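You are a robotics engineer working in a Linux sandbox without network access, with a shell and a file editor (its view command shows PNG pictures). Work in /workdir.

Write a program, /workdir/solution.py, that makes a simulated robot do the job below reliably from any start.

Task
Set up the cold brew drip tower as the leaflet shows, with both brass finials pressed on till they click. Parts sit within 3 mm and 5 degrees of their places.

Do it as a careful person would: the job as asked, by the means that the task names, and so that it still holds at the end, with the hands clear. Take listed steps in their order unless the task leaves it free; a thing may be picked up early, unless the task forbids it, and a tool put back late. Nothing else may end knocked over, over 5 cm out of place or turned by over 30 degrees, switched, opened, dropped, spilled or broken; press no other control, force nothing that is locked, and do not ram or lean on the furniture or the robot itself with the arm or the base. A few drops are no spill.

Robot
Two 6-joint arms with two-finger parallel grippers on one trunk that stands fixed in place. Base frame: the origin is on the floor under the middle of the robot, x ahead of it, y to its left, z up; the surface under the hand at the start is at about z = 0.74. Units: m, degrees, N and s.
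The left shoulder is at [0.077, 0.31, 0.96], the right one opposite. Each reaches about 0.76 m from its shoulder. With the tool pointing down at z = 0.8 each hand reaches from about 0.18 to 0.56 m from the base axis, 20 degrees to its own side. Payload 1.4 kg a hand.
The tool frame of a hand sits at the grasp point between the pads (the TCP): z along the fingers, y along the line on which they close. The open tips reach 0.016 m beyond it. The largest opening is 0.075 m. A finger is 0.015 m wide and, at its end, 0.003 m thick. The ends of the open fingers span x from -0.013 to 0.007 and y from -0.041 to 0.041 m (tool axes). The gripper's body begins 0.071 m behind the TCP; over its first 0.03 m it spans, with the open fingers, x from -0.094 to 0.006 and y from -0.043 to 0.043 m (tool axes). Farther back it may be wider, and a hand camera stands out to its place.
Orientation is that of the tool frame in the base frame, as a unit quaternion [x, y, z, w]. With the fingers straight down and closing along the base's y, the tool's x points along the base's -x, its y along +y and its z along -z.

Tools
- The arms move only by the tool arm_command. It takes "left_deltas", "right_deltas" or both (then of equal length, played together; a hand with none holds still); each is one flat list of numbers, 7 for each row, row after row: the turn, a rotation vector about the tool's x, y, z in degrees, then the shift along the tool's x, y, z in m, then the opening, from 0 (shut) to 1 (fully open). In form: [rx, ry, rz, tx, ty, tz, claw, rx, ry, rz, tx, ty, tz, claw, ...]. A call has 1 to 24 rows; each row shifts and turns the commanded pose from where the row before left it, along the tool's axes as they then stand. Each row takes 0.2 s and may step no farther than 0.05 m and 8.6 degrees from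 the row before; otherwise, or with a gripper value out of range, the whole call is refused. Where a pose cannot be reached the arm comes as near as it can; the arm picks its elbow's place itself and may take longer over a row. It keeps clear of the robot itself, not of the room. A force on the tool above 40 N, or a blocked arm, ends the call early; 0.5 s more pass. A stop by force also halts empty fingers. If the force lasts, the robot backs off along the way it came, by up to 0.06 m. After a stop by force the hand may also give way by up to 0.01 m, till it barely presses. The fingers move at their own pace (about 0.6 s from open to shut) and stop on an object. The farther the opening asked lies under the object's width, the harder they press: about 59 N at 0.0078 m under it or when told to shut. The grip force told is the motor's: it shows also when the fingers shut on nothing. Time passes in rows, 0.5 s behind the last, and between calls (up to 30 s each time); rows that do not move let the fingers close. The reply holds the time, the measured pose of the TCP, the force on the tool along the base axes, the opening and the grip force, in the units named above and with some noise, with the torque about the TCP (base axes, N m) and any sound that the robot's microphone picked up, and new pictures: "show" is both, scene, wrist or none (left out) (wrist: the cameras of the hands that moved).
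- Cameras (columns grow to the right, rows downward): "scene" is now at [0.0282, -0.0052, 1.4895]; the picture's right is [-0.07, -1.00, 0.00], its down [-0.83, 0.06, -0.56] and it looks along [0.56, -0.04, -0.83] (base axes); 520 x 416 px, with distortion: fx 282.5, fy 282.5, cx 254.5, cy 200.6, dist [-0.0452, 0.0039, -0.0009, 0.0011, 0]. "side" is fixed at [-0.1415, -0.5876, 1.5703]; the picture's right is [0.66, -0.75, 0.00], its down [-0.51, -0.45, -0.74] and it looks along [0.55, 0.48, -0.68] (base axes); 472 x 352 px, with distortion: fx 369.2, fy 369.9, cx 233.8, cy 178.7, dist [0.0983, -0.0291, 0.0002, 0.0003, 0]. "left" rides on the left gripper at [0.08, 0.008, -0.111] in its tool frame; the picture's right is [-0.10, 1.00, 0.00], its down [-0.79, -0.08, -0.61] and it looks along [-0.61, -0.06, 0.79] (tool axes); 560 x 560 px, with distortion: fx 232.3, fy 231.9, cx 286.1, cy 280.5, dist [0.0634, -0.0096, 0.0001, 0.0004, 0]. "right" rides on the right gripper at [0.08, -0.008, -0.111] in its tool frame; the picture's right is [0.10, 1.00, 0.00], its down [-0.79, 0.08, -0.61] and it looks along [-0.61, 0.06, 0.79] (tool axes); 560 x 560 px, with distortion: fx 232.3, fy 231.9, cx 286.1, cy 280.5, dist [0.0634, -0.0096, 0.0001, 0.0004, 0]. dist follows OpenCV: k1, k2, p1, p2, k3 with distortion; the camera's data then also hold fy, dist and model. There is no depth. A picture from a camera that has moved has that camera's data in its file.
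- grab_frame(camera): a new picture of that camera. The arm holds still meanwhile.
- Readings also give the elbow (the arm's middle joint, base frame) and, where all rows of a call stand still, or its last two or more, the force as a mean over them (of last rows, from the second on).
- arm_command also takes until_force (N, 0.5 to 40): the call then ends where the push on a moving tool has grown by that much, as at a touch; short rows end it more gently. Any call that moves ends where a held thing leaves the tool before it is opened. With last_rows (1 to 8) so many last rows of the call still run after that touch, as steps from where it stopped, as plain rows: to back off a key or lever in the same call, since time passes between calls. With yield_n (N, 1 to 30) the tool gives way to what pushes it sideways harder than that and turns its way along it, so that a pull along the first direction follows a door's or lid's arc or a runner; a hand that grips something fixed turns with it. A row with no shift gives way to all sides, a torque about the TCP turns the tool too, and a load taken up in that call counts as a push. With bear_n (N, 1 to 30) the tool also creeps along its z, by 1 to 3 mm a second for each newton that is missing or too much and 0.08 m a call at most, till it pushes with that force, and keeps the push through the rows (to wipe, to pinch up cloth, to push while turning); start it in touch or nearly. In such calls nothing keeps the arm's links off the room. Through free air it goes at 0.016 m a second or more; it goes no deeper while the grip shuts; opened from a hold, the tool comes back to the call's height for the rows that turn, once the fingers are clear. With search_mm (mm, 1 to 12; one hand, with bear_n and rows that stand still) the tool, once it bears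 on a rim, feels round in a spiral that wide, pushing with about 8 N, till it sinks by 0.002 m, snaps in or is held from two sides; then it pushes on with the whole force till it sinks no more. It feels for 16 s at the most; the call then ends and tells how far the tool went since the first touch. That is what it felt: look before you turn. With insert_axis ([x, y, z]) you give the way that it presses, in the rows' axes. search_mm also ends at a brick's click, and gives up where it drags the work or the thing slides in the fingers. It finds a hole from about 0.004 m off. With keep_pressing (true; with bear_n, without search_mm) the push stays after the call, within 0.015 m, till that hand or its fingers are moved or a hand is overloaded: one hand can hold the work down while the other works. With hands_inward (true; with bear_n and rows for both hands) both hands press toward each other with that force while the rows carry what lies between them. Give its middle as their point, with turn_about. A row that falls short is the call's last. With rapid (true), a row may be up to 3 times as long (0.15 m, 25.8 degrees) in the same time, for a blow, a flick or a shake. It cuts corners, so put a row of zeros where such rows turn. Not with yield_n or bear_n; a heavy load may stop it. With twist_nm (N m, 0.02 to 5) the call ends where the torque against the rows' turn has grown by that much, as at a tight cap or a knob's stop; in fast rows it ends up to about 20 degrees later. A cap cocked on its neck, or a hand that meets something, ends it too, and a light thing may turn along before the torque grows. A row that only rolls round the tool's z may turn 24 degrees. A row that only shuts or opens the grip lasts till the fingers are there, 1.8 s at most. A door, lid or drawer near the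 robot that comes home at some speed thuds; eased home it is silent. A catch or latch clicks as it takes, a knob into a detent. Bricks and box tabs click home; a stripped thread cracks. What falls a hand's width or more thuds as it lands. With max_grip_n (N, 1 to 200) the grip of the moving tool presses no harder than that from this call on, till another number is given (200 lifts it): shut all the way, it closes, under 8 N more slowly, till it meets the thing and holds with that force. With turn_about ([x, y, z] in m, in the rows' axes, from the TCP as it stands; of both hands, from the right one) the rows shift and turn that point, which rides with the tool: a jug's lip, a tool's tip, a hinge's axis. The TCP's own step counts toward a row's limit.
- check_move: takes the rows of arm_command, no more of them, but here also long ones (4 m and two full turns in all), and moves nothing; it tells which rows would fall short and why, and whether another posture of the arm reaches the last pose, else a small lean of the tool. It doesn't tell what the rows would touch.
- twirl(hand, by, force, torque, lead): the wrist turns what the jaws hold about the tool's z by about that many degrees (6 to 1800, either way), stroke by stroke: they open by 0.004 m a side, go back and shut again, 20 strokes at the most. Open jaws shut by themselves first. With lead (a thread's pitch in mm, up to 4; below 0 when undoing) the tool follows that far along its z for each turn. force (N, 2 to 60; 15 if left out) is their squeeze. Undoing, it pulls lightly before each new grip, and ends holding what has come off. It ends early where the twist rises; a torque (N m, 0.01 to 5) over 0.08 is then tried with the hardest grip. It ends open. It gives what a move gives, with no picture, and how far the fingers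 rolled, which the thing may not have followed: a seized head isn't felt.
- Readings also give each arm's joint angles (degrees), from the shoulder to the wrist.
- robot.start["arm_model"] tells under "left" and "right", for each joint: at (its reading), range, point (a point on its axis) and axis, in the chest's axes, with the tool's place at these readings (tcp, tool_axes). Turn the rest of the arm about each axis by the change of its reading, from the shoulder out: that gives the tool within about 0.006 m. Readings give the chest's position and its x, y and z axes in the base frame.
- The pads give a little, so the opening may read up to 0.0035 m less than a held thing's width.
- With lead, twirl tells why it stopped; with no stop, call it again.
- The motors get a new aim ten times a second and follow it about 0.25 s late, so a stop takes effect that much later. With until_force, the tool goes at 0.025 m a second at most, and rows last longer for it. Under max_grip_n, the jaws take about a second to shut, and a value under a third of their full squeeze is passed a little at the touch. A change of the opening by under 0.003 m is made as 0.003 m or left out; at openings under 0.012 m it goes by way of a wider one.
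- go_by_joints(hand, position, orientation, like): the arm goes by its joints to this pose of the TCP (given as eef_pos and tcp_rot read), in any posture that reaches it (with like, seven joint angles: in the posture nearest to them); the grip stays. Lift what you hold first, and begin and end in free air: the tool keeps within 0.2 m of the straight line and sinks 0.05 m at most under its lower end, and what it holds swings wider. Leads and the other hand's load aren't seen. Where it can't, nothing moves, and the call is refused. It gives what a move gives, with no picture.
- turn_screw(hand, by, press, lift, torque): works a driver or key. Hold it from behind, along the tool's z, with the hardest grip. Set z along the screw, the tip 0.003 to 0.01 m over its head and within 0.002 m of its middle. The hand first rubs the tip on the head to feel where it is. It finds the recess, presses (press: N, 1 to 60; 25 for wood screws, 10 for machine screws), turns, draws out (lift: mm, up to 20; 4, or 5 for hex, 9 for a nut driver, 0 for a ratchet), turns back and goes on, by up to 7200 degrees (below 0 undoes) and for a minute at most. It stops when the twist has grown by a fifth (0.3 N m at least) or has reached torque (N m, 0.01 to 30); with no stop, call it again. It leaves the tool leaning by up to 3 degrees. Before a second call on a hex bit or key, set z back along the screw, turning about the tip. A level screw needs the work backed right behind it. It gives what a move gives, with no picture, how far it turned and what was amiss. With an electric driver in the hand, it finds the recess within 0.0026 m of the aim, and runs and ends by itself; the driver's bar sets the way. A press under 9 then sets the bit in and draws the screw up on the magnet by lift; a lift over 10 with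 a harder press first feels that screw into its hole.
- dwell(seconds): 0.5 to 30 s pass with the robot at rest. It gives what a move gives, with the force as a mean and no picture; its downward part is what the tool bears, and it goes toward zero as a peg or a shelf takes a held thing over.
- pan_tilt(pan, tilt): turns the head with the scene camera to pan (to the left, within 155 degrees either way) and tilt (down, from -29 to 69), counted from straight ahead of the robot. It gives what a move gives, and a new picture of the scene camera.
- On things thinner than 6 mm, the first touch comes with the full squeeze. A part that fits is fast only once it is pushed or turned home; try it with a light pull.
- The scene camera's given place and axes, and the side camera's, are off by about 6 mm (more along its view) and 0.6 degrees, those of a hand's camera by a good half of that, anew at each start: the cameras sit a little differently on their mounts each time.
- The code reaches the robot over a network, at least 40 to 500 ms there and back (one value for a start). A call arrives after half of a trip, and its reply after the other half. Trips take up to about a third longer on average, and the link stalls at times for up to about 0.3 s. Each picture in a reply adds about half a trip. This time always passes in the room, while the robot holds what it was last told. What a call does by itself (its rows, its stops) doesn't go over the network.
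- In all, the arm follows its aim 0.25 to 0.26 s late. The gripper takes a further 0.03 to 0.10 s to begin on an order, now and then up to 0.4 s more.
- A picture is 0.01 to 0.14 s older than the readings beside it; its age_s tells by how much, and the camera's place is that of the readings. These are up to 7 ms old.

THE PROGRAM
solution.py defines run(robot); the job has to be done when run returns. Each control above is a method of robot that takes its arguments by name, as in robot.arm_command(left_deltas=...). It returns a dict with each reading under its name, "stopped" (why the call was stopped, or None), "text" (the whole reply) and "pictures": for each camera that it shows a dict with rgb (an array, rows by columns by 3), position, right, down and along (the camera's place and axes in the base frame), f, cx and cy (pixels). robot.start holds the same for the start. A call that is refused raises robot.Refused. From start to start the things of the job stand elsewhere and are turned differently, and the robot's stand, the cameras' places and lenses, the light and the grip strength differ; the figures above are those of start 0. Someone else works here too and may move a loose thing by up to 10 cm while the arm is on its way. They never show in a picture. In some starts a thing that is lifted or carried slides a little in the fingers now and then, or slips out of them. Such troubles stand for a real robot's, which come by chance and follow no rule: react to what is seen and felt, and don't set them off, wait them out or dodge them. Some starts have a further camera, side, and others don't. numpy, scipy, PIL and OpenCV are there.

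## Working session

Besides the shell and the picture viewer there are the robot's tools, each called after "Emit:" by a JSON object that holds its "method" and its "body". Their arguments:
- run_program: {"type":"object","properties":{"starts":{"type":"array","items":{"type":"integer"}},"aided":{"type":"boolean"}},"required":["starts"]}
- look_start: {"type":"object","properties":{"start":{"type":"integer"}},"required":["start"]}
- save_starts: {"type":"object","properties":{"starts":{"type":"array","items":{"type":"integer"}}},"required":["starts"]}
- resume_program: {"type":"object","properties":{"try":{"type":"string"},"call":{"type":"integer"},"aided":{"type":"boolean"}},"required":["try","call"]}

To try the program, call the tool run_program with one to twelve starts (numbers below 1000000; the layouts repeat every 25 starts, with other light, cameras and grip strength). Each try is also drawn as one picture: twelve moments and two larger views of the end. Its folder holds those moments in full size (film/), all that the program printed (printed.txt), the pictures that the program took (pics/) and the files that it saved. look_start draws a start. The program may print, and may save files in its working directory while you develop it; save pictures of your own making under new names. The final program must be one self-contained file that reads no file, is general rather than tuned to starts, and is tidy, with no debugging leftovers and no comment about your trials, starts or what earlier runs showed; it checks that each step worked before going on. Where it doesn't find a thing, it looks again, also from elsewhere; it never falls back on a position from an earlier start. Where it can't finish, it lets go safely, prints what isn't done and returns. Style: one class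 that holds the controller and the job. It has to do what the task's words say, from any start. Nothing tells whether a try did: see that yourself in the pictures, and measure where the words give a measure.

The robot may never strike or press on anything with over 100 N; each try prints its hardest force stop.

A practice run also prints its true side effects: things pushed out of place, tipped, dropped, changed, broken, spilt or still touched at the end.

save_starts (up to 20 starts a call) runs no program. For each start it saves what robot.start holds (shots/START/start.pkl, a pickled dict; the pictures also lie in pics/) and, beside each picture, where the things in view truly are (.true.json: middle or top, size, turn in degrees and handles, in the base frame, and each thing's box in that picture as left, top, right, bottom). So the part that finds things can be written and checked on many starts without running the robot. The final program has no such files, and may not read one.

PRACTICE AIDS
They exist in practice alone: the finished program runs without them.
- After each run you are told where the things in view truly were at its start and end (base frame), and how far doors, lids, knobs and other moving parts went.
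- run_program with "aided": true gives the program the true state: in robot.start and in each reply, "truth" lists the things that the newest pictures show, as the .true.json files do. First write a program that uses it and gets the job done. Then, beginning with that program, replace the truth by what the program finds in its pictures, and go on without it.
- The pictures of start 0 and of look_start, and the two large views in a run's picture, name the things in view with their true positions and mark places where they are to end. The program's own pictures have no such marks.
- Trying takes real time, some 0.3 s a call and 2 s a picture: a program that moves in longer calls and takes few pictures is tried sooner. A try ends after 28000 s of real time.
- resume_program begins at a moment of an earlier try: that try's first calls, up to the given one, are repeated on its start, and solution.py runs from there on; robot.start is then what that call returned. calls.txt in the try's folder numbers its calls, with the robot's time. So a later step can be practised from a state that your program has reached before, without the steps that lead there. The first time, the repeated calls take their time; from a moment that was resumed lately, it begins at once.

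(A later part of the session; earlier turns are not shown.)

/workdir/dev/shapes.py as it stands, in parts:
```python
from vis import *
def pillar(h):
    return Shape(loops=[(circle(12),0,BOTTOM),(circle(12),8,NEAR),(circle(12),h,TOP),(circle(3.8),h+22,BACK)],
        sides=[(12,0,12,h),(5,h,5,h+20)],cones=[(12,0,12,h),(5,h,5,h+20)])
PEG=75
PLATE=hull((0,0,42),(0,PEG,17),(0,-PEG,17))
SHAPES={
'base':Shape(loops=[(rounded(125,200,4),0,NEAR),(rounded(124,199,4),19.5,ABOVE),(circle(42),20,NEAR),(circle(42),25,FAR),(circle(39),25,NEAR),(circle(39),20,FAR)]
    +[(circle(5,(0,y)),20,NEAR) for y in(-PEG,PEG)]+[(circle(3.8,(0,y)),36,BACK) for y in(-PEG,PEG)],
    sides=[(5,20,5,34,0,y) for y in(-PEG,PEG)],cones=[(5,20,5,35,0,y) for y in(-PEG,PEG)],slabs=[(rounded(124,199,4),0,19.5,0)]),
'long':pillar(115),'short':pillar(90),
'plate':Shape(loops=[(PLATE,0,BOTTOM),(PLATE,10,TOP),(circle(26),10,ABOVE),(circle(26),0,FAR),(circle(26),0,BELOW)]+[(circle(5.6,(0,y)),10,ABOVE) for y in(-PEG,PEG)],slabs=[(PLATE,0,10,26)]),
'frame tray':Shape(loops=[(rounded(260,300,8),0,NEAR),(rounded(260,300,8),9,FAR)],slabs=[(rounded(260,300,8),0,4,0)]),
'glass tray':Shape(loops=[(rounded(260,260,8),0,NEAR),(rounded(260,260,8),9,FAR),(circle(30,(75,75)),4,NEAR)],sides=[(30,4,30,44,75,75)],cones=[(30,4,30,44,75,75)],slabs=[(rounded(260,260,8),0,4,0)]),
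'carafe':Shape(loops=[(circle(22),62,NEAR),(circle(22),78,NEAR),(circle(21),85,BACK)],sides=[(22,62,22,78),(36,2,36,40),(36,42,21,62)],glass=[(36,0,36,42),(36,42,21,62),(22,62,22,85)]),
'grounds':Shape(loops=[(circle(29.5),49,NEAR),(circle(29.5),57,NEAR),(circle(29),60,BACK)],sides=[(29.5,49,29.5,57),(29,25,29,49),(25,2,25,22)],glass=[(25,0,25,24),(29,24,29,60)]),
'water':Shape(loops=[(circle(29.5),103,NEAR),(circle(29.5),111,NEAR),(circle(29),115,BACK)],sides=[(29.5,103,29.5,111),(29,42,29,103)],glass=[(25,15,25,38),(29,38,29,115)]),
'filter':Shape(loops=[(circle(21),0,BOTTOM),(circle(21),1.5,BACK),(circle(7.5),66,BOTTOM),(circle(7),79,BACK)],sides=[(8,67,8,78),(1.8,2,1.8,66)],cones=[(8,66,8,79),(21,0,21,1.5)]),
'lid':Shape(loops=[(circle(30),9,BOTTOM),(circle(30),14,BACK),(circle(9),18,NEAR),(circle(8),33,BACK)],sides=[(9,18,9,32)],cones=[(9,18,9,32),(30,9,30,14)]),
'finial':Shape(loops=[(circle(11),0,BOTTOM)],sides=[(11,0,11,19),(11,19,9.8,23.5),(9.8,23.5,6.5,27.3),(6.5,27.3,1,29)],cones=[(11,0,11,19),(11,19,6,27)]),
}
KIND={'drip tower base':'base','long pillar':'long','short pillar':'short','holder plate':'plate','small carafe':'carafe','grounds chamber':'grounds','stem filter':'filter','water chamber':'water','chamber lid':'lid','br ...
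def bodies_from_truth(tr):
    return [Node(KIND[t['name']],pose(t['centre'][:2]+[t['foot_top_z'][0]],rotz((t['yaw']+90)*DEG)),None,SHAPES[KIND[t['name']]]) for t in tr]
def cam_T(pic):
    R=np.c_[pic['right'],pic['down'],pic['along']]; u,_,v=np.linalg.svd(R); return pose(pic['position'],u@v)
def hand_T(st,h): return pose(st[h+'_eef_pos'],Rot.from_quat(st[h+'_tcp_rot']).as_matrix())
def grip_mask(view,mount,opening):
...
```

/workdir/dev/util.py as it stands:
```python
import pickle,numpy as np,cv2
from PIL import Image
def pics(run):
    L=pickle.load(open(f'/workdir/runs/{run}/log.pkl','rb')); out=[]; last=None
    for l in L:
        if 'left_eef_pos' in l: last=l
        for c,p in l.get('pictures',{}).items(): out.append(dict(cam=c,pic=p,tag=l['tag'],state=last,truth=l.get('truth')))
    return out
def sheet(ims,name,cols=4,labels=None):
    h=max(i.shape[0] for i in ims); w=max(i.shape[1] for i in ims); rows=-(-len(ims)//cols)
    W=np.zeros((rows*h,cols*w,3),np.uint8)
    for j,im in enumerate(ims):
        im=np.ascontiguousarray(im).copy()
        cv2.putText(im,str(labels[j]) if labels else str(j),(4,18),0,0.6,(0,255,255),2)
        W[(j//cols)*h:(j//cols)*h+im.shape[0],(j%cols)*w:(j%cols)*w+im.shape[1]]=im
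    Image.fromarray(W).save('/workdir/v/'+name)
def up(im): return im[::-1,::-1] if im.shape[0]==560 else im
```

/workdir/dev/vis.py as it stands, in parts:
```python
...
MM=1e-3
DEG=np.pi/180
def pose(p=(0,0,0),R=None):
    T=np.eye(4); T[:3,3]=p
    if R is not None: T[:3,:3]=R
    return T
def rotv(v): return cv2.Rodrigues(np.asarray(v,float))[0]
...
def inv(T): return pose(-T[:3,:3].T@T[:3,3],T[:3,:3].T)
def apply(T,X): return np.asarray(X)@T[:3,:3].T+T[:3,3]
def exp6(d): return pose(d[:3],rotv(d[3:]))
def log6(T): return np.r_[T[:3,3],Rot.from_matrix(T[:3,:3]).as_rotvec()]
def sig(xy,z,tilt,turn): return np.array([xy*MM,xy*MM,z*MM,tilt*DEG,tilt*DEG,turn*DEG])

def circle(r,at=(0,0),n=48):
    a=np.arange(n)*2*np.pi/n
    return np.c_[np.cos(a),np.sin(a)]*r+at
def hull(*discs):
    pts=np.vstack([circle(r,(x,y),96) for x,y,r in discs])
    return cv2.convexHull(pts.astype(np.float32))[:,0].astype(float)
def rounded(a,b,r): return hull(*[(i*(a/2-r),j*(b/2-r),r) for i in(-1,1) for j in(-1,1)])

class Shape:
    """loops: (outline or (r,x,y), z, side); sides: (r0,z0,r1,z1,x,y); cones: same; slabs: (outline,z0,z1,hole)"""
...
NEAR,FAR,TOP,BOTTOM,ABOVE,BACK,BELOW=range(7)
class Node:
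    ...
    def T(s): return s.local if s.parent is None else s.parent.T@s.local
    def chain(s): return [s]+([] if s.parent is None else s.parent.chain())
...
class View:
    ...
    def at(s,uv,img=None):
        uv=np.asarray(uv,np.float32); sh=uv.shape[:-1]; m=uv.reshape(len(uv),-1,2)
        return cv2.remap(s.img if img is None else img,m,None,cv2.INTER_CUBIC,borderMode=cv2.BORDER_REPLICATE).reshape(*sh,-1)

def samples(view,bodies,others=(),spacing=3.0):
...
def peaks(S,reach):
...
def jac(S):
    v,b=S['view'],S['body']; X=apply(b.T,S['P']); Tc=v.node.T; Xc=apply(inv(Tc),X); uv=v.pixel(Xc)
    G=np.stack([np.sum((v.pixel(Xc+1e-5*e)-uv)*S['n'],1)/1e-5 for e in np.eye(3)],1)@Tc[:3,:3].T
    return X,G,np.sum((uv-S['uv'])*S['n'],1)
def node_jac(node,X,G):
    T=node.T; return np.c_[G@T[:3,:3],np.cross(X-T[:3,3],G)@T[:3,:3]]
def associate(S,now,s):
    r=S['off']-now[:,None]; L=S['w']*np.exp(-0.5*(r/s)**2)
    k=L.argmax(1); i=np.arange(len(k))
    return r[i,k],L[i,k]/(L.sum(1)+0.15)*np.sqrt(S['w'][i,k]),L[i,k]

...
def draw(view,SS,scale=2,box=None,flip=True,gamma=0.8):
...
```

View /workdir/v/a.png

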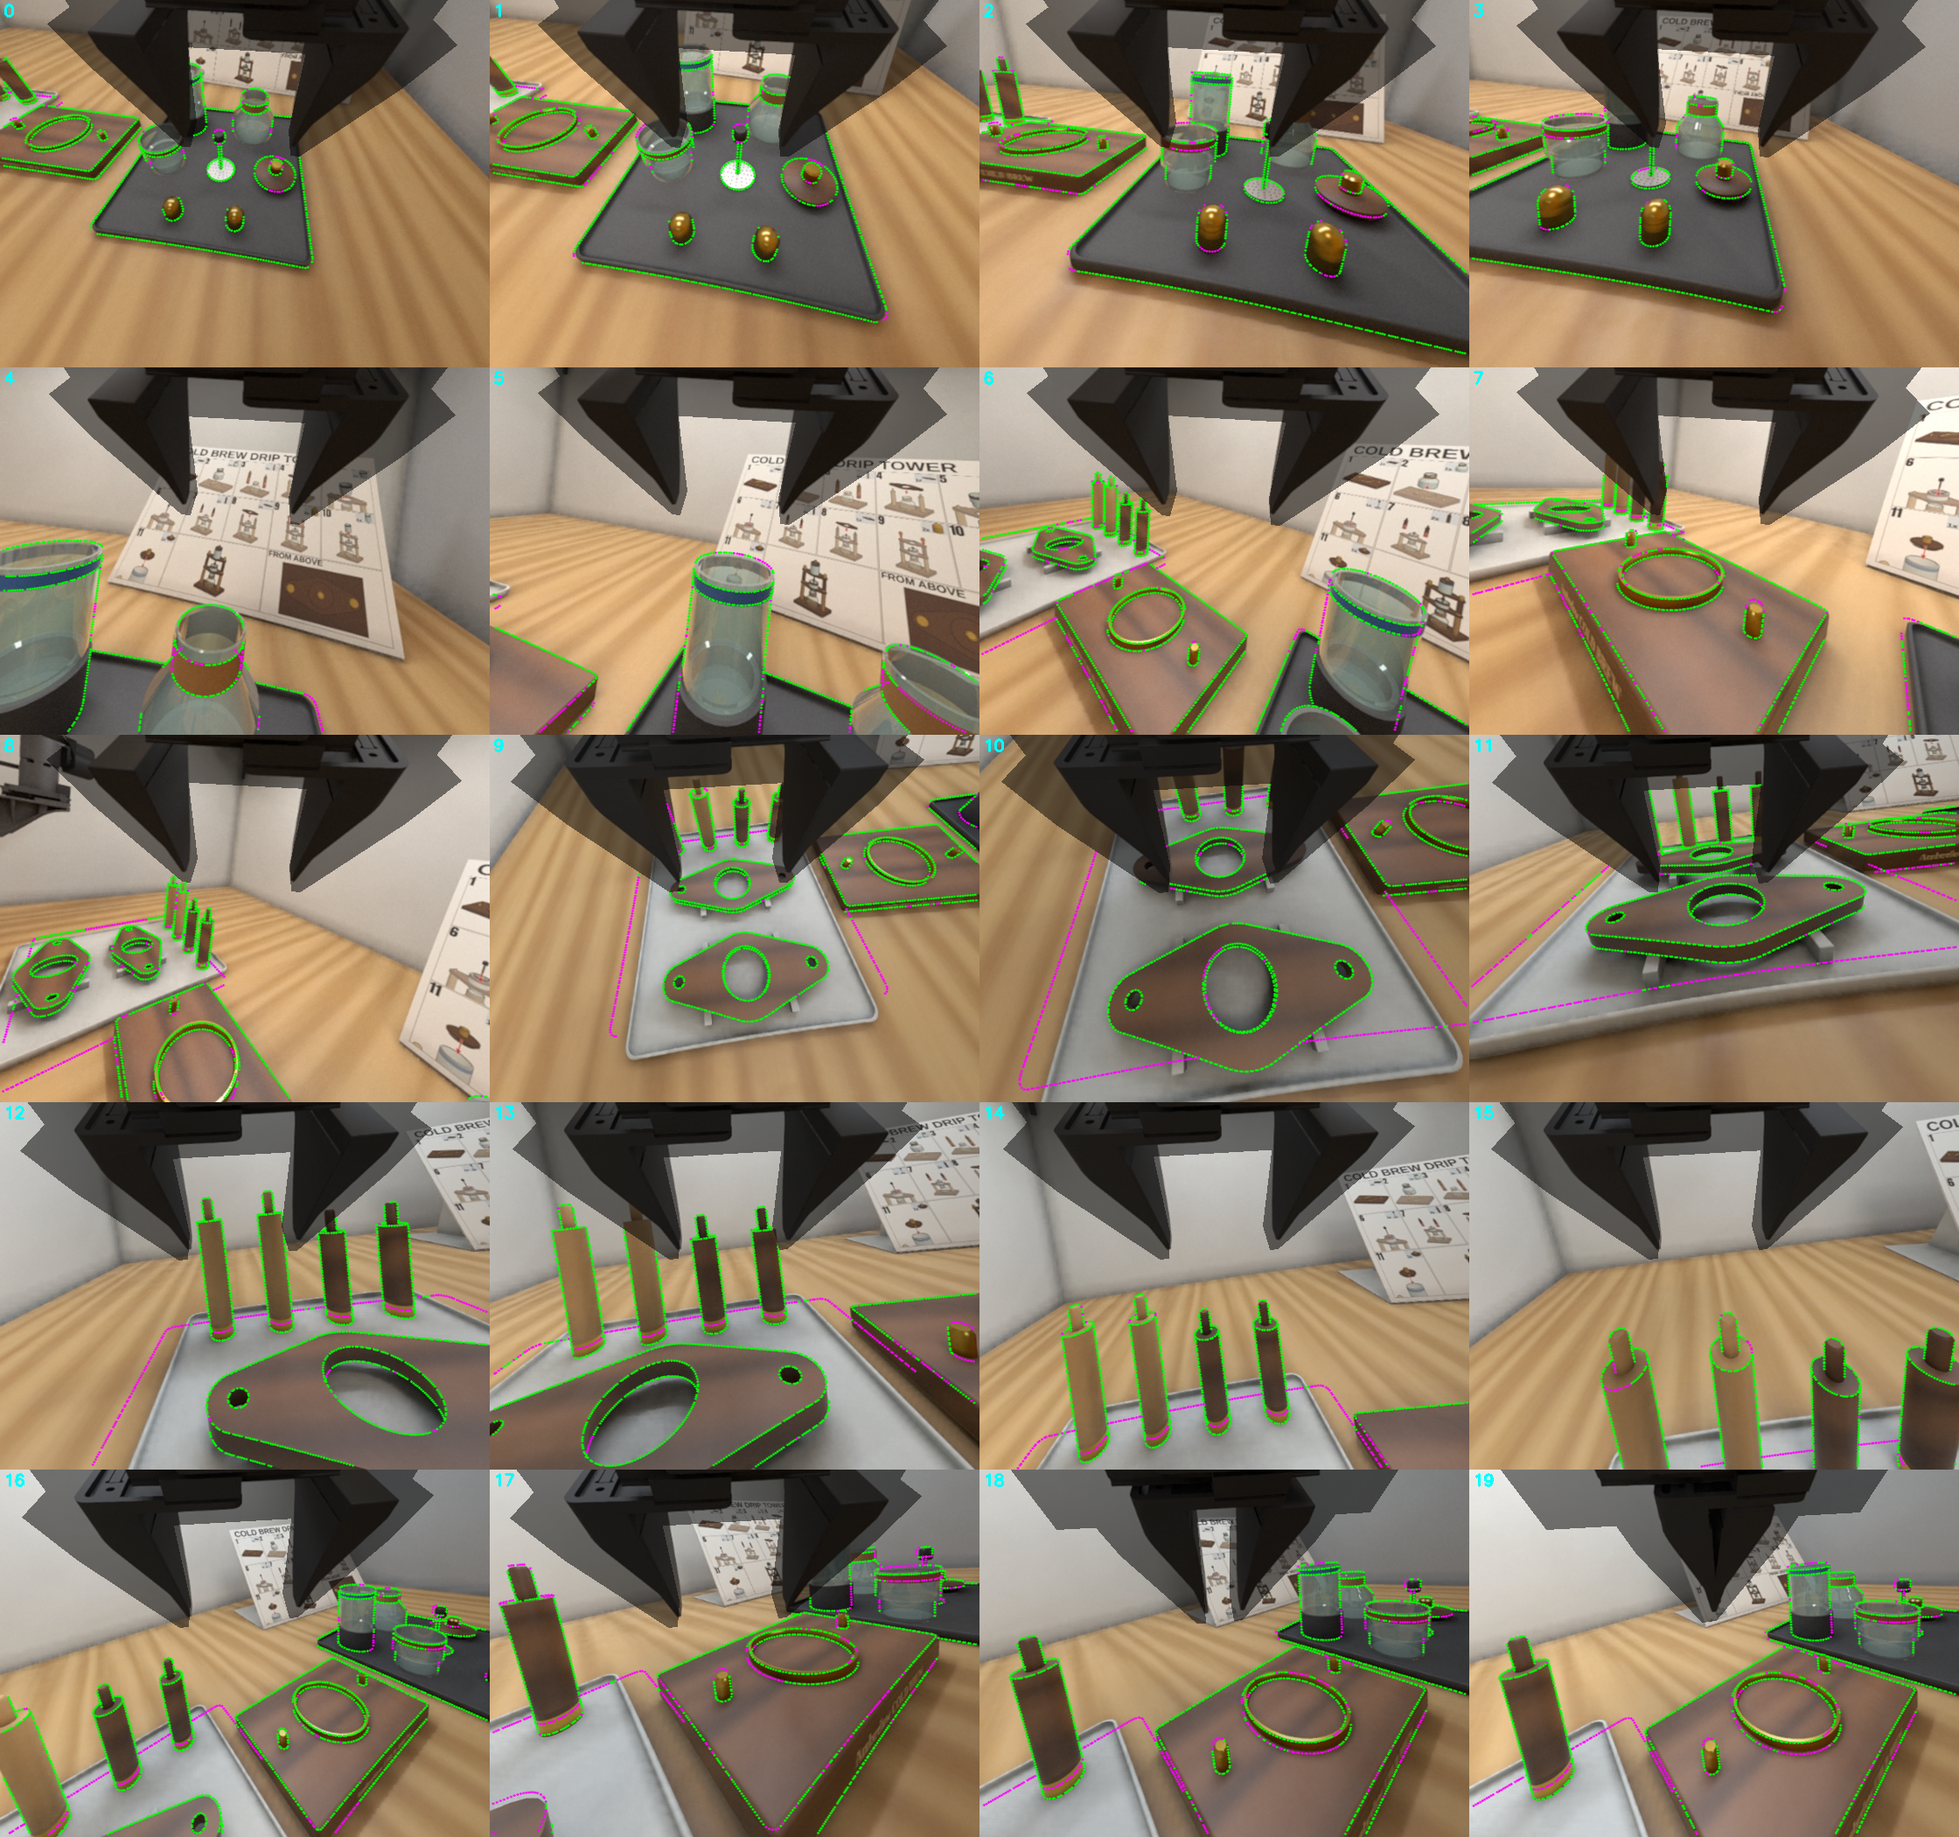

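```bash
cd /workdir; sed -i "s/rounded(260,300,8)/rounded(300,260,8)/g; s/(circle(12),8,NEAR)/(circle(12),12,NEAR)/" dev/shapes.py; cat > dev/bundle.py <<'E'
import sys; sys.path.insert(0,'/workdir/dev')
from util import *; from shapes import *
def bundle(views,B,free,prior,scales=(2.5,1.5,1.0,0.8),fixed=(),show=None):
    nodes=list(free); col={n:slice(6*i,6*i+6) for i,n in enumerate(nodes)}; k=6*len(nodes); fc={}
    for name,sh in SHAPES.items():
        for j,nm in enumerate(sh.names): fc[name,j]=k; k+=2
    sg=np.r_[np.concatenate([np.maximum(free[n],1e-7) for n in nodes]),np.full(k-6*len(nodes),1.0*MM)]
    for key,ax in fixed: sg[fc[key]+ax]=1e-6
    D=np.zeros(k)
    for s in scales:
        SS=[S for v in views for S in samples(v,getattr(v,'bodies',B),(),2.0)]
        for S in SS: peaks(S,7); S['P0']=S['P'].copy(); S['c']=np.array([fc[S['body'].name,j] for j in S['id']])
        for it in range(4):
            H=np.eye(k); g=-np.r_[np.concatenate([log6(inv(prior[n])@n.local) for n in nodes]),D[6*len(nodes):]]/sg; cnt=np.zeros(k); tot=np.zeros(k); sq=np.zeros(k)
            for S in SS:
                S['P']=S['P0']+S['N']*D[S['c'],None]+np.outer(D[S['c']+1],[0,0,1])
                X,G,now=jac(S); r,w,S['score']=associate(S,now,s); J=np.zeros((len(r),k))
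                for chain,q in((S['body'].chain(),1),(S['view'].node.chain(),-1)):
                    for n in chain:
                        if n in col: J[:,col[n]]+=q*node_jac(n,X,G)
                Gb=G@S['body'].T[:3,:3]; i=np.arange(len(r))
                J[i,S['c']]=np.sum(Gb*S['N'],1); J[i,S['c']+1]=Gb[:,2]
                J*=sg; u=np.flatnonzero(np.abs(J).sum(0)); J=J[:,u]; w2=w/max(s,0.7)**2
                H[np.ix_(u,u)]+=J.T@(J*w2[:,None]); g[u]+=J.T@(w2*r)
                np.add.at(cnt,S['c'],w); np.add.at(tot,S['c'],1); np.add.at(sq,S['c'],w*r*r)
            d=np.linalg.solve(H,g)*sg; D+=d
            for n in nodes: n.local=n.local@exp6(d[col[n]])
    sd=np.sqrt(np.diag(np.linalg.inv(H)))*sg
    for (name,j),c in fc.items():
        if tot[c] and (show is None or name in show): print(f'{name:10s} {SHAPES[name].names[j]:32s} dr {D[c]*1e3:5.2f} ({sd[c]*1e3:.2f}) dz {D[c+1]*1e3:5.2f} ({sd[c+1]*1e3:.2f}) w {cnt[c]/tot[c]:.2f} rms {np.sqrt(sq[c]/max(cnt[c],1e-9)):.2f}')
    return SS
if __name__=='__main__':
    import json
    P=pics('005_start22'); B=bodies_from_truth(json.load(open('/workdir/shots/22/pics/000_scene.true.json'))['things'])
    res=pickle.load(open('/workdir/dev/cal1.pkl','rb')); views=[]; free={}; prior={}
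    for i in res:
        p=P[i]; H0=hand_T(p['state'],p['cam']); hand=Node('hand',res[i]); cam=Node('cam',inv(H0)@cam_T(p['pic']),hand)
        v=View(p['pic'],cam); v.free=~grip_mask(v,cam.local,p['state'][p['cam']+'_opening']); views.append(v); free[hand]=sig(10,10,5,5); prior[hand]=H0; v.i=i
    for b in B: free[b]=sig(0.1,0.03,0.001,0.1); prior[b]=b.local.copy()
    SS=bundle(views,B,free,prior)
    for v in views:
        h=v.node.parent; H0=prior[h]; res[v.i]=h.local
        print(v.i,P[v.i]['cam'],np.round((h.local[:3,3]-H0[:3,3])*1000,1),np.round(log6(inv(H0)@h.local)[3:]/DEG,2),P[v.i]['state'][P[v.i]['cam']+'_joint angles'])
    pickle.dump(res,open('/workdir/dev/cal2.pkl','wb'))
    V={v.i:v for v in views}
    sheet([draw(V[3],SS,4,(60,240,340,440)),draw(V[8],SS,4,(100,290,380,490)),draw(V[23],SS,4,(280,220,560,420)),draw(V[18],SS,4,(200,230,480,430))],'a.png',2)
E
python3 dev/bundle.py
```

```text
base       loop 62.5 z0 0                   dr -0.39 (0.04) dz  3.13 (0.17) w 0.60 rms 0.42
base       loop 62.0 z19.5 4                dr -0.78 (0.02) dz  1.42 (0.15) w 0.71 rms 0.41
base       loop 42.0 z20 0                  dr -0.93 (0.06) dz  1.65 (0.16) w 0.81 rms 0.26
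base       loop 42.0 z25 1                  dr -3.91 (0.07) dz  3.66 (0.16) w 0.71 rms 0.51
base       loop 39.0 z25 0                  dr  1.93 (0.06) dz  3.32 (0.16) w 0.84 rms 0.25
base       loop 39.0 z20 1                  dr -2.36 (0.08) dz  1.71 (0.17) w 0.81 rms 0.22
base       loop 5.0 z20 0                   dr -0.38 (0.21) dz  1.46 (0.26) w 0.83 rms 0.28
base       loop 5.0 z20 0                   dr -0.21 (0.13) dz  1.53 (0.21) w 0.83 rms 0.27
base       loop 3.8 z36 5                   dr -0.71 (0.22) dz  0.10 (0.25) w 0.72 rms 0.47
base       loop 3.8 z36 5                   dr -0.40 (0.15) dz -0.46 (0.22) w 0.73 rms 0.25
base       side (5, 20, 5, 34, 0, -75)      dr -0.21 (0.05) dz  0.01 (1.00) w 0.78 rms 0.32
base       side (5, 20, 5, 34, 0, 75)       dr -0.10 (0.04) dz  0.01 (1.00) w 0.80 rms 0.29
long       loop 12.0 z0 3                   dr -0.17 (0.14) dz -0.13 (0.21) w 0.83 rms 0.26
long       loop 12.0 z12 0                  dr -0.01 (0.13) dz -0.17 (0.21) w 0.71 rms 0.28
long       loop 12.0 z115 2                 dr -0.04 (0.05) dz -0.24 (0.17) w 0.62 rms 0.40
long       loop 3.8 z137 5                  dr -0.03 (0.20) dz -0.47 (0.22) w 0.73 rms 0.33
long       side (12, 0, 12, 115)            dr -0.17 (0.02) dz -0.02 (1.00) w 0.79 rms 0.27
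long       side (5, 115, 5, 135)            dr -0.12 (0.04) dz -0.00 (1.00) w 0.77 rms 0.19
short      loop 12.0 z0 3                   dr -0.08 (0.09) dz -0.20 (0.18) w 0.82 rms 0.21
short      loop 12.0 z12 0                  dr  0.04 (0.08) dz -0.12 (0.18) w 0.84 rms 0.21
short      loop 12.0 z90 2                  dr -0.04 (0.04) dz -0.34 (0.16) w 0.77 rms 0.37
short      loop 3.8 z112 5                  dr -0.23 (0.12) dz -0.42 (0.18) w 0.82 rms 0.35
short      side (12, 0, 12, 90)             dr -0.17 (0.01) dz -0.01 (1.00) w 0.84 rms 0.24
short      side (5, 90, 5, 110)             dr -0.13 (0.02) dz -0.01 (1.00) w 0.85 rms 0.17
plate      loop 42.0 z0 3                   dr -0.12 (0.06) dz -0.21 (0.17) w 0.70 rms 0.28
plate      loop 42.0 z10 2                  dr  0.03 (0.02) dz -0.11 (0.16) w 0.78 rms 0.26
plate      loop 26.0 z10 4                  dr  0.14 (0.02) dz -0.10 (0.16) w 0.74 rms 0.34
plate      loop 26.0 z0 1                   dr  0.33 (0.05) dz -0.03 (0.17) w 0.68 rms 0.36
plate      loop 5.6 z10 4                   dr -0.23 (0.04) dz -0.06 (0.17) w 0.84 rms 0.23
plate      loop 5.6 z10 4                   dr -0.23 (0.05) dz  0.07 (0.17) w 0.81 rms 0.35
frame tray loop 150.0 z0 0                  dr  0.64 (0.15) dz  0.92 (0.21) w 0.57 rms 0.53
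frame tray loop 150.0 z9 1                  dr  0.01 (0.05) dz  0.02 (0.16) w 0.77 rms 0.42
glass tray loop 130.0 z0 0                  dr -0.67 (0.08) dz  0.73 (0.17) w 0.79 rms 0.26
glass tray loop 130.0 z9 1                  dr -0.08 (0.07) dz  0.48 (0.17) w 0.82 rms 0.29
glass tray loop 30.0 z4 0                   dr  1.85 (0.14) dz -0.26 (0.22) w 0.80 rms 0.17
glass tray side (30, 4, 30, 44, 75, 75)     dr  1.80 (0.05) dz -0.00 (1.00) w 0.72 rms 0.32
carafe     loop 22.0 z62 0                  dr  1.12 (0.12) dz  0.81 (0.20) w 0.81 rms 0.19
carafe     loop 22.0 z78 0                  dr  0.87 (0.13) dz  1.35 (0.20) w 0.77 rms 0.26
carafe     loop 21.0 z85 5                  dr -0.07 (0.13) dz -0.34 (0.20) w 0.67 rms 0.53
carafe     side (22, 62, 22, 78)            dr  1.17 (0.07) dz -0.01 (1.00) w 0.82 rms 0.27
carafe     side (36, 2, 36, 40)             dr -1.05 (0.09) dz  0.02 (1.00) w 0.55 rms 0.68
carafe     side (36, 42, 21, 62)            dr -0.06 (0.61) dz -0.04 (0.80) w 0.53 rms 0.54
grounds    loop 29.5 z49 0                  dr -0.09 (0.16) dz -1.41 (0.18) w 0.82 rms 0.22
grounds    loop 29.5 z57 0                  dr -0.42 (0.16) dz -0.92 (0.18) w 0.80 rms 0.34
grounds    loop 29.0 z60 5                  dr  1.66 (0.11) dz -2.76 (0.18) w 0.65 rms 0.77
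grounds    side (29.5, 49, 29.5, 57)        dr  0.24 (0.12) dz  0.00 (1.00) w 0.65 rms 0.61
grounds    side (29, 25, 29, 49)            dr  0.64 (0.07) dz -0.00 (1.00) w 0.60 rms 0.54
grounds    side (25, 2, 25, 22)             dr  0.80 (0.09) dz  0.00 (1.00) w 0.52 rms 0.45
water      loop 29.5 z103 0                 dr  0.20 (0.12) dz -0.28 (0.17) w 0.83 rms 0.22
water      loop 29.5 z111 0                 dr  0.48 (0.14) dz  0.57 (0.18) w 0.80 rms 0.29
water      loop 29.0 z115 5                 dr  0.73 (0.12) dz -1.38 (0.18) w 0.68 rms 0.59
water      side (29.5, 103, 29.5, 111)      dr -0.03 (0.08) dz -0.00 (1.00) w 0.77 rms 0.42
water      side (29, 42, 29, 103)           dr -1.37 (0.04) dz  0.03 (1.00) w 0.61 rms 0.69
filter     loop 21.0 z0 3                   dr -1.32 (0.19) dz -0.71 (0.27) w 0.74 rms 0.54
filter     loop 21.0 z1.5 5                 dr  0.19 (0.19) dz  1.98 (0.27) w 0.83 rms 0.17
filter     loop 7.5 z66 3                   dr -1.35 (0.28) dz -3.60 (0.26) w 0.83 rms 0.35
filter     loop 7.0 z79 5                   dr -0.14 (0.39) dz -1.29 (0.27) w 0.65 rms 0.35
filter     side (8, 67, 8, 78)              dr -0.89 (0.11) dz  0.00 (1.00) w 0.84 rms 0.29
filter     side (1.8, 2, 1.8, 66)           dr -0.12 (0.06) dz  0.00 (1.00) w 0.74 rms 0.40
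lid        loop 30.0 z9 3                   dr -1.31 (0.16) dz -2.47 (0.22) w 0.61 rms 0.59
lid        loop 30.0 z14 5                  dr -0.49 (0.16) dz -0.81 (0.23) w 0.67 rms 0.32
lid        loop 9.0 z18 0                   dr -0.65 (0.29) dz -3.47 (0.32) w 0.76 rms 0.30
lid        loop 8.0 z33 5                   dr -0.65 (0.27) dz -0.43 (0.27) w 0.78 rms 0.36
lid        side (9, 18, 9, 32)              dr -0.39 (0.10) dz  0.00 (1.00) w 0.75 rms 0.51
finial     loop 11.0 z0 3                   dr -0.33 (0.10) dz -0.74 (0.22) w 0.80 rms 0.20
finial     side (11, 0, 11, 19)             dr -0.17 (0.05) dz  0.01 (1.00) w 0.82 rms 0.20
finial     side (11, 19, 9.8, 23.5)         dr -1.01 (0.28) dz -0.26 (0.97) w 0.62 rms 0.73
finial     side (9.8, 23.5, 6.5, 27.3)      dr -0.36 (0.67) dz -0.31 (0.76) w 0.68 rms 0.44
0 right [-1.9 -2.8 -0.2] [-0.61 -2.78 -2.47] [-5.7, 8.4, 0.0, 108.6, 53.3, 89.1, -5.6]
1 right [-1.7 -1.4 -0.4] [-1.02 -2.56 -2.67] [1.6, 19.4, 0.0, 106.2, 44.6, 90.1, 1.3]
2 right [-3.3 -0.6  3.3] [-1.06 -2.38 -2.5 ] [10.7, 4.2, 0.0, 141.9, -0.3, 95.7, 8.7]
3 right [-2.7 -3.6  3.6] [-0.34 -2.84 -2.8 ] [-13.1, 4.1, 0.0, 142.2, -0.8, 82.5, -10.7]
5 right [-4.  -4.2  5.7] [-0.4  -2.45 -2.88] [-5.8, 19.6, 0.0, 109.8, 0.9, 85.7, -3.9]
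6 right [-4.  -1.2  5.4] [-0.72 -2.38 -2.99] [11.1, 17.2, 0.0, 113.4, -0.4, 90.8, 0.4]
7 right [-2.6 -0.4  2.5] [-0.28 -2.49 -3.22] [23.7, 10.8, 0.0, 110.8, 18.6, 86.1, -4.7]
8 right [-1.9 -2.3  4. ] [-0.19 -2.17 -3.19] [30.5, 28.8, 0.0, 114.4, -8.2, 86.9, -3.2]
9 right [-1.7  0.5  2.5] [-0.03 -2.34 -3.67] [25.7, 10.0, 0.0, 102.6, 24.0, 76.4, -13.5]
11 left [-0.9  4.8 -1.7] [-3.59  0.67  1.4 ] [10.2, 27.1, 0.0, 84.5, 68.3, 89.8, 10.2]
16 left [-1.3  4.6 -1. ] [-3.82  0.74  1.4 ] [10.0, 37.0, 0.0, 90.3, 52.7, 90.1, 10.2]
17 left [ 0.6  7.8 -4.7] [-3.26  0.92  1.47] [16.0, 7.6, 0.0, 148.4, -9.8, 99.0, 13.3]
18 left [ 0.4  3.2 -8.1] [-2.42  1.63  1.04] [1.5, 16.0, 0.0, 128.4, -14.3, 91.4, 1.3]
19 left [ 0.9  5.7 -6.4] [-3.03  0.89  1.81] [20.7, 21.9, 0.0, 122.7, -12.8, 105.6, 13.7]
20 left [-0.1  5.5 -7.1] [-2.93  0.74  1.81] [20.6, 11.1, 0.0, 111.3, 9.6, 105.6, 13.7]
21 left [-0.4  3.  -7.2] [-2.94  1.9   1.22] [4.8, 34.7, 0.0, 77.1, 28.1, 93.2, 4.0]
22 left [ 2.5  5.5 -8. ] [-2.98  1.85  1.51] [26.6, 11.7, 0.0, 104.9, 23.5, 87.8, -2.2]
23 left [ 4.8  7.3 -9. ] [-3.08  2.03  1.42] [32.1, 31.9, 0.0, 109.4, -6.3, 88.0, -2.0]
24 left [ 4.5  7.1 -9.4] [-3.1   2.07  1.41] [32.2, 26.4, 0.0, 105.2, 3.5, 88.0, -2.0]
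25 left [ 4.4  6.9 -9.3] [-3.11  2.08  1.42] [32.2, 26.4, 0.0, 105.2, 3.5, 88.0, -2.0]
```

View /workdir/v/a.png

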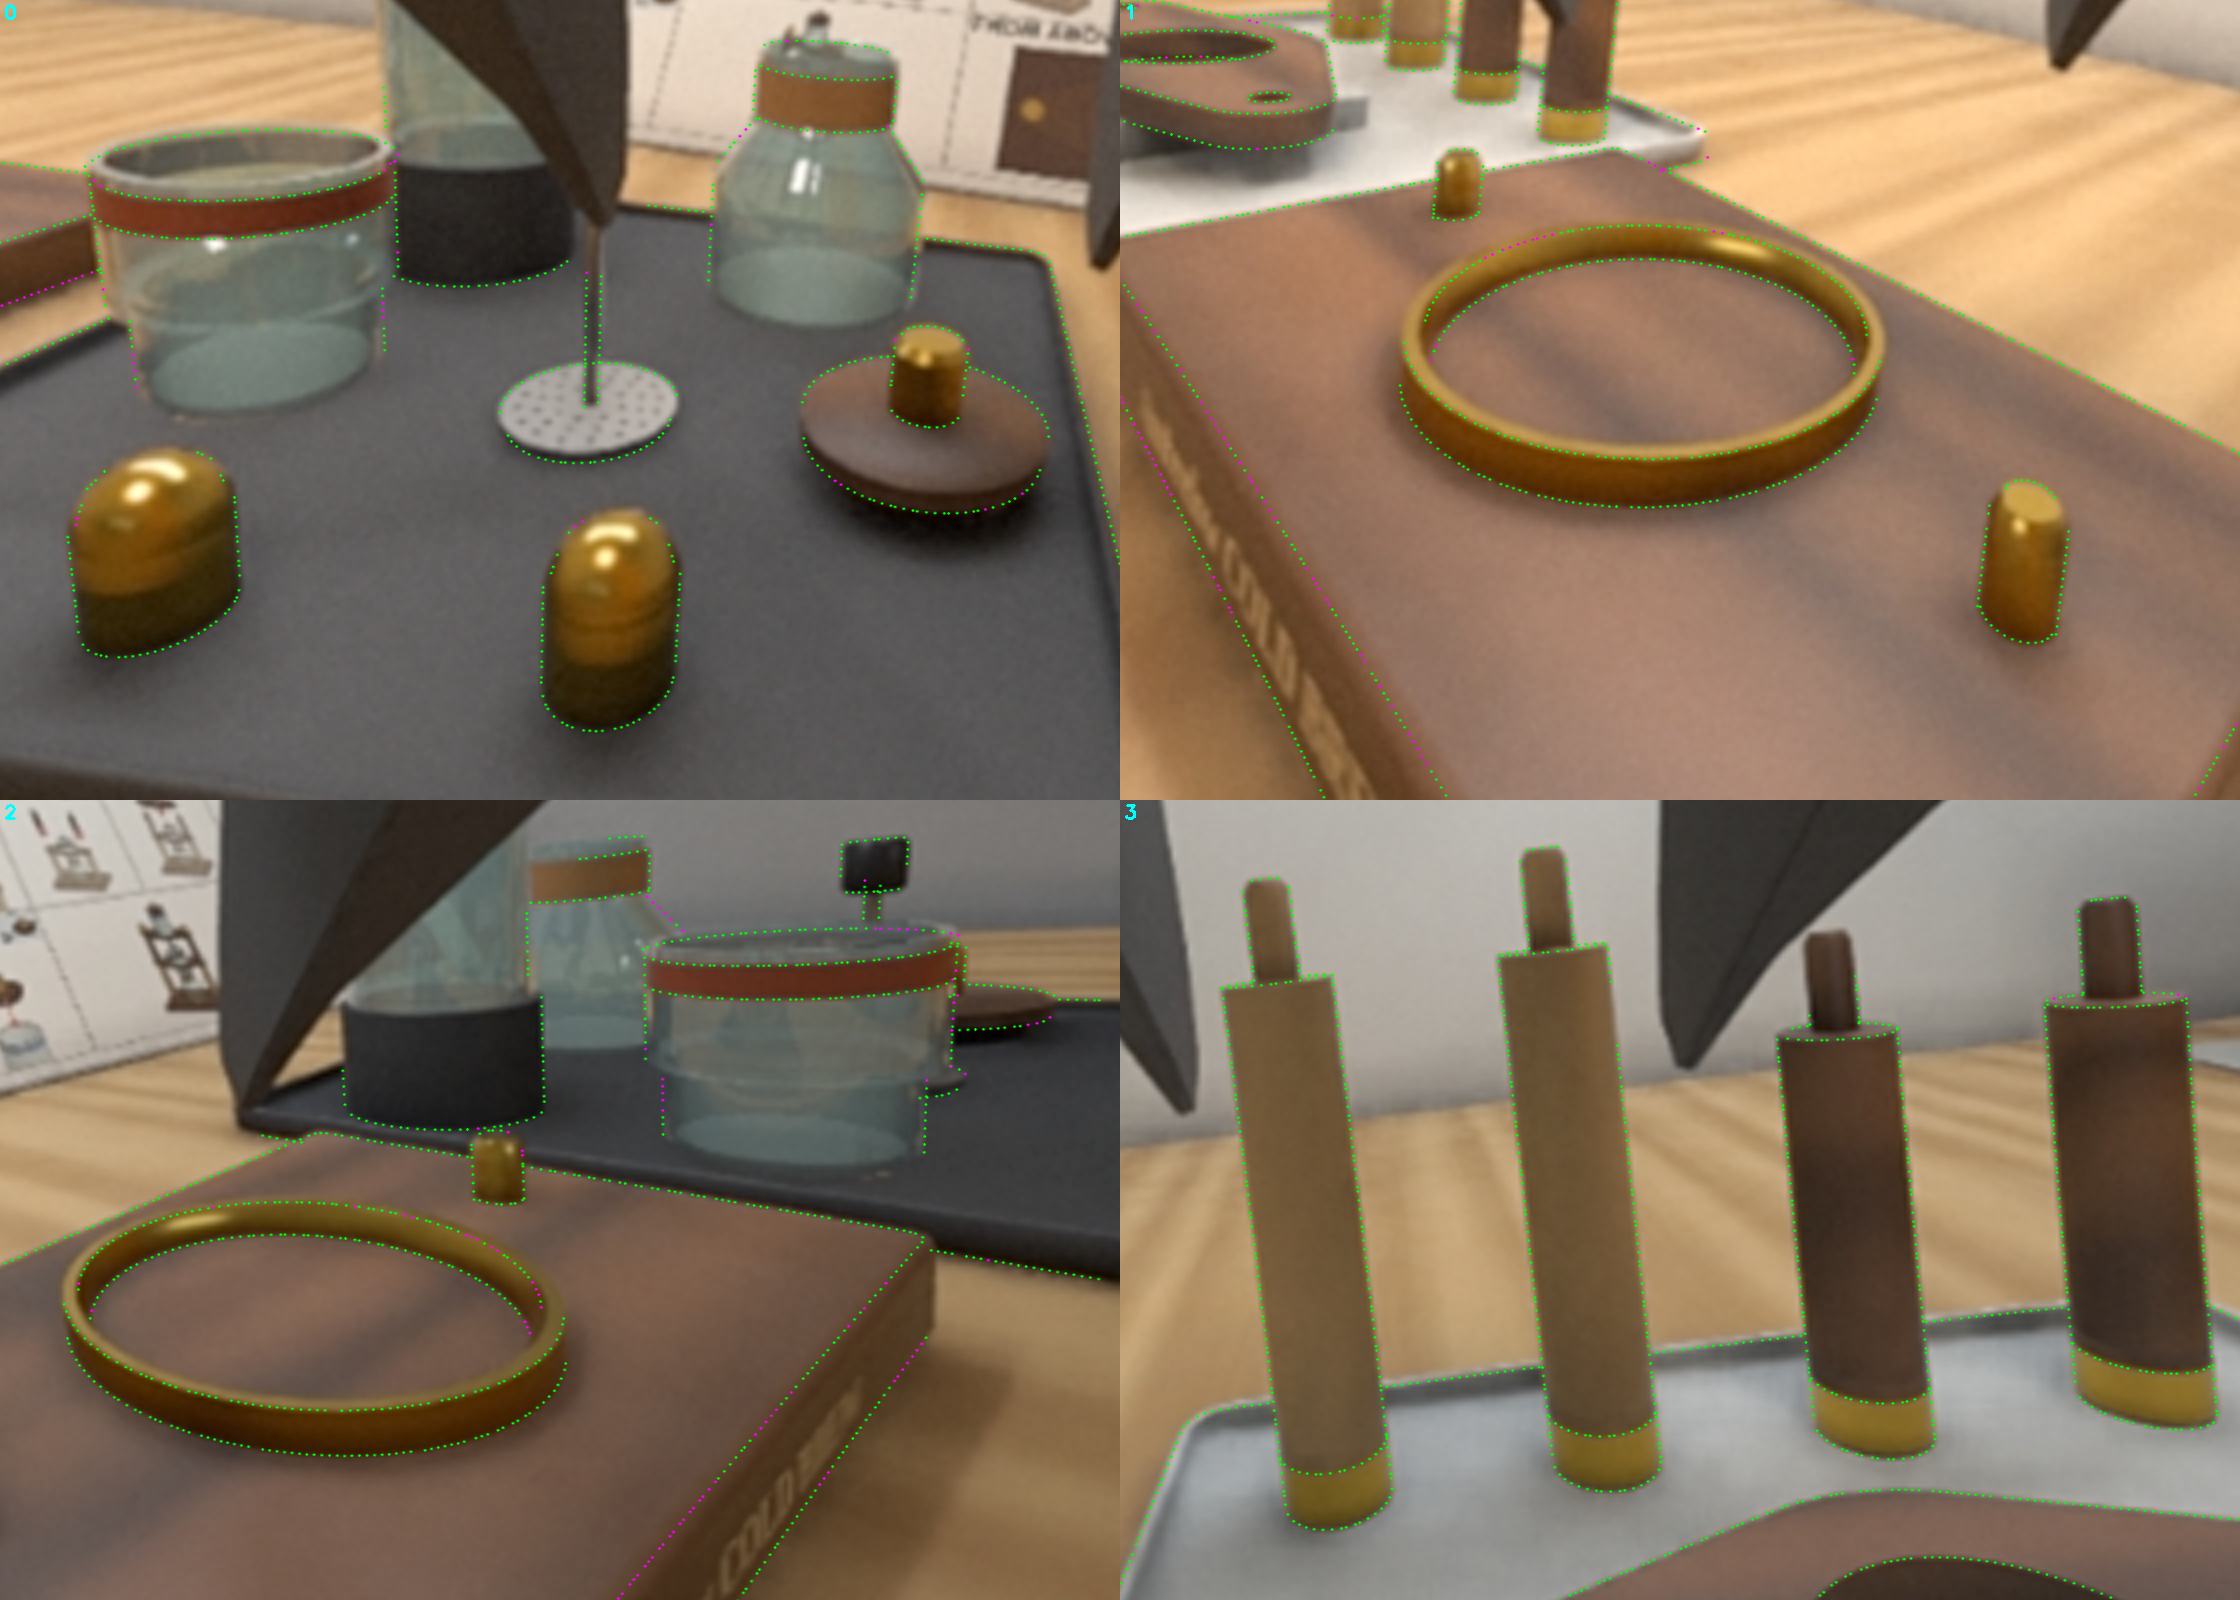

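```bash
cd /workdir; python3 - <<'E'
import re
s=open('dev/shapes.py').read()
a=s.index('def pillar'); b=s.index('KIND=')
new='''def pillar(h):
    return Shape(loops=[(circle(11.9),0,BOTTOM),(circle(12),12,NEAR),(circle(11.95),h,TOP),(circle(3.7),h+21.8,BACK)],
        sides=[(11.85,0,11.85,h),(4.88,h,4.88,h+20)],cones=[(12,0,12,h),(5,h,5,h+21)])
PEG=75
PLATE=hull((0,0,42),(0,PEG,17),(0,-PEG,17))
BOARD=rounded(123,198,3)
SHAPES={
'base':Shape(loops=[(rounded(124.2,199.2,3),3.3,NEAR),(BOARD,21.3,FAR),(circle(41),22,NEAR),(circle(39.5),29,FAR),(circle(41),28.6,NEAR),(circle(36.7),22,FAR)]
    +[(circle(4.8,(0,y)),22,NEAR) for y in(-PEG,PEG)]+[(circle(3.4,(0,y)),35.9,BACK) for y in(-PEG,PEG)],
    sides=[(4.85,22,4.85,34,0,y) for y in(-PEG,PEG)],cones=[(5,22,5,35,0,y) for y in(-PEG,PEG)],slabs=[(BOARD,3,21.5,0)]),
'long':pillar(115),'short':pillar(90),
'plate':Shape(loops=[(PLATE,0,BOTTOM),(PLATE,10,TOP),(circle(26.15),10,ABOVE),(circle(26.3),0,FAR),(circle(26.15),0,BELOW)]+[(circle(5.4,(0,y)),10,ABOVE) for y in(-PEG,PEG)],slabs=[(PLATE,0,10,26)]),
'frame tray':Shape(loops=[(rounded(300,260,12),1,NEAR),(rounded(300,260,12),9.2,FAR)],slabs=[(rounded(300,260,12),0,4,0)]),
'glass tray':Shape(loops=[(rounded(259,259,12),1,NEAR),(rounded(260,260,12),9.5,FAR),(circle(31.8,(75,75)),4,NEAR)],sides=[(31.8,4,31.8,44,75,75)],cones=[(32,4,32,44,75,75)],slabs=[(rounded(260,260,12),0,4,0)]),
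'carafe':Shape(loops=[(circle(23.1),63,NEAR),(circle(23),79.4,NEAR),(circle(21),84.8,BACK)],sides=[(23.1,63,23.1,79),(35.5,4,35.5,38)],glass=[(36,0,36,42),(36,42,22,62),(23,62,23,85)]),
'grounds':Shape(loops=[(circle(29.5),47.8,NEAR),(circle(29.4),56.1,NEAR),(circle(29),59.5,BACK)],sides=[(29.6,48,29.6,56),(29.2,25,29.2,48),(25.3,2,25.3,22)],glass=[(25,0,25,24),(29,24,29,60)]),
'water':Shape(loops=[(circle(29.6),103,NEAR),(circle(29.7),111.5,NEAR),(circle(29),114.5,BACK)],sides=[(29.5,103,29.5,111),(29,42,29,103)],glass=[(25,15,25,38),(29,38,29,115)]),
'filter':Shape(loops=[(circle(21),3.6,ABOVE),(circle(6.5),63,BOTTOM),(circle(6.5),78.5,BACK)],sides=[(7.1,64,7.1,77),(1.7,4,1.7,62)],cones=[(7,63,7,79),(21,0,21,3.5)]),
'lid':Shape(loops=[(circle(29.5),7.5,BOTTOM),(circle(29.6),13.2,BACK),(circle(8.5),15,NEAR),(circle(7.4),32.7,BACK)],sides=[(8.6,15,8.6,31)],cones=[(8.6,15,8.6,32),(30,8,30,13)]),
'finial':Shape(loops=[(circle(10.9),0,BOTTOM),(circle(3),28.6,BACK)],sides=[(10.85,0,10.85,17),(10.85,17,9,23.5),(9,23.5,6,27.2)],cones=[(11,0,11,18),(11,18,6,27)]),
}
'''
open('dev/shapes.py','w').write(s[:a]+new+s[b:])
E
cp dev/cal2.pkl dev/cal1.pkl; python3 dev/bundle.py | awk '/^[a-z]/{ n=NF; if (($(n-8)>0.35||$(n-8)<-0.35||$(n-5)>0.45||$(n-5)<-0.45)) print}'
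cat > dev/errfit.py <<'E'
import sys; sys.path.insert(0,'/workdir/dev')
from util import *; from shapes import *
def chain(model,q):
    T=pose((0,0,0.96)); out=[]
    for j in (0,1,3,4,5,6):
        a,p=np.array(model['axis'][j]),np.array(model['point'][j])
        out.append((apply(T,p),T[:3,:3]@a)); R=rotv(a*(q[j]-model['at'][j])*DEG); T=T@pose(p-R@p,R)
    return out,T@pose(model['tcp'],np.array(model['tool_axes']).T)
def feats(model,q,H):
    ch,_=chain(model,q); R=H[:3,:3]; p=H[:3,3]
    J=np.array([np.r_[R.T@np.cross(a,p-o),R.T@a] for o,a in ch]).T
    masses=[(1.0,(ch[1][0]+ch[2][0])/2,1),(1.0,(ch[2][0]+ch[3][0])/2,2),(0.5,ch[4][0],3),(0.7,p-0.1*R[:,2]-0.04*R[:,0],5)]
    tau=np.array([sum(m*np.cross(c-o,[0,0,-9.81])@a for m,c,k in masses if k>=j) for j,(o,a) in enumerate(ch)])
    return J,tau
if __name__=='__main__':
  P=pics('005_start22'); res=pickle.load(open('/workdir/dev/cal2.pkl','rb')); st=pickle.load(open('/workdir/shots/22/start.pkl','rb'))
  for h in('left','right'):
   for mode in range(3):
    A=[];y=[]
    for i in res:
        if P[i]['cam']!=h: continue
        s=P[i]['state']; H=hand_T(s,h); J,tau=feats(st['arm_model'][h],s[h+'_joint angles'],H)
        A.append(np.c_[J*DEG*(2 if mode else 1e-4),np.diag(sig(3,3,.4,.4) if mode==1 else sig(4,4,3,3)),J*tau*DEG*0.1]); y.append(log6(inv(H)@res[i]))
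    w=np.tile(1/sig(0.7,0.7,0.2,0.2),len(A)); A=np.vstack(A); y=np.concatenate(y)
    x=np.linalg.solve((A.T*w**2)@A+np.eye(A.shape[1]),(A.T*w**2)@y); r=(y-A@x).reshape(-1,6)/sig(1,1,1,1)
    print(h,mode,'rms',np.round(np.sqrt((r**2).mean(0)),2),'joints',np.round(x[:6]*2,2),'mount',np.round(x[6:12]*(sig(3,3,.4,.4) if mode==1 else sig(4,4,3,3))/sig(1,1,1,1),1),'comp',np.round(x[12:]*.1,2))
E
python3 dev/errfit.py
```

```text
base       loop 39.5 z29 1                  dr -0.89 (0.08) dz -0.07 (0.17) w 0.71 rms 0.51
base       loop 3.4 z35.9 5                 dr -0.30 (0.23) dz  0.63 (0.26) w 0.71 rms 0.43
frame tray loop 150.0 z1 0                  dr  0.90 (0.15) dz  0.56 (0.21) w 0.57 rms 0.55
carafe     loop 23.0 z79.4 0                dr  0.35 (0.13) dz  0.49 (0.20) w 0.76 rms 0.30
carafe     side (35.5, 4, 35.5, 38)         dr -0.90 (0.09) dz -0.00 (1.00) w 0.57 rms 0.64
grounds    loop 29.0 z59.5 5                dr  1.74 (0.11) dz -2.10 (0.18) w 0.67 rms 0.70
grounds    side (29.2, 25, 29.2, 48)        dr  0.40 (0.07) dz  0.00 (1.00) w 0.61 rms 0.55
grounds    side (25.3, 2, 25.3, 22)         dr  0.43 (0.09) dz  0.00 (1.00) w 0.52 rms 0.46
water      loop 29.0 z114.5 5               dr  0.86 (0.13) dz -0.50 (0.18) w 0.67 rms 0.62
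water      side (29, 42, 29, 103)           dr -1.27 (0.04) dz  0.03 (1.00) w 0.60 rms 0.71
filter     loop 6.5 z63 3                   dr -0.37 (0.31) dz -0.73 (0.28) w 0.85 rms 0.21
filter     loop 6.5 z78.5 5                 dr  0.19 (0.42) dz -0.50 (0.31) w 0.62 rms 0.38
lid        loop 29.5 z7.5 3                 dr -2.82 (0.17) dz -1.86 (0.23) w 0.65 rms 0.69
finial     loop 10.9 z0 3                   dr -0.18 (0.10) dz -0.47 (0.22) w 0.80 rms 0.17
finial     side (10.85, 17, 9, 23.5)        dr  0.41 (0.29) dz  0.12 (0.96) w 0.66 rms 0.62
left 0 rms [1.28 1.87 1.79 0.34 0.5  0.18] joints [ 0.    0.   -0.01  0.    0.   -0.  ] mount [ 3.6  6.   2.2 -3.1  1.   1.4] comp [ 0.    0.08 -0.11  0.37  0.01 -0.  ]
left 1 rms [0.62 1.96 0.77 0.24 0.24 0.17] joints [ 0.56  2.18 -2.25  1.32  3.52 -0.9 ] mount [ 4.3 -0.2 -0.6  0.1  0.5  0. ] comp [ 0.   -0.07  0.09  0.1   0.01 -0.  ]
left 2 rms [0.6  1.94 0.79 0.23 0.23 0.17] joints [ 0.6   2.16 -2.2   1.04  3.8  -0.19] mount [ 5.5 -0.1 -0.7  0.4  0.8  0.7] comp [ 0.   -0.07  0.09  0.1   0.   -0.  ]
right 0 rms [0.98 2.07 1.9  0.37 0.29 0.37] joints [ 0. -0.  0. -0. -0. -0.] mount [-1.5 -1.3 -2.  -0.5 -2.4 -2.9] comp [ 0.   -0.1   0.14 -0.1   0.02 -0.  ]
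right 1 rms [0.35 2.05 0.92 0.22 0.14 0.26] joints [ 0.05 -2.99  2.46 -2.89 -0.67 -2.67] mount [ 2.8 -1.4  0.2  0.  -0.  -0.1] comp [ 0.    0.14  0.01  0.03  0.   -0.  ]
right 2 rms [0.35 2.06 0.92 0.22 0.14 0.26] joints [ 0.05 -2.98  2.45 -2.92 -0.73 -1.26] mount [ 3.1 -2.6  0.1  0.1  0.  -1.5] comp [ 0.    0.14  0.01  0.03  0.   -0.  ]
```

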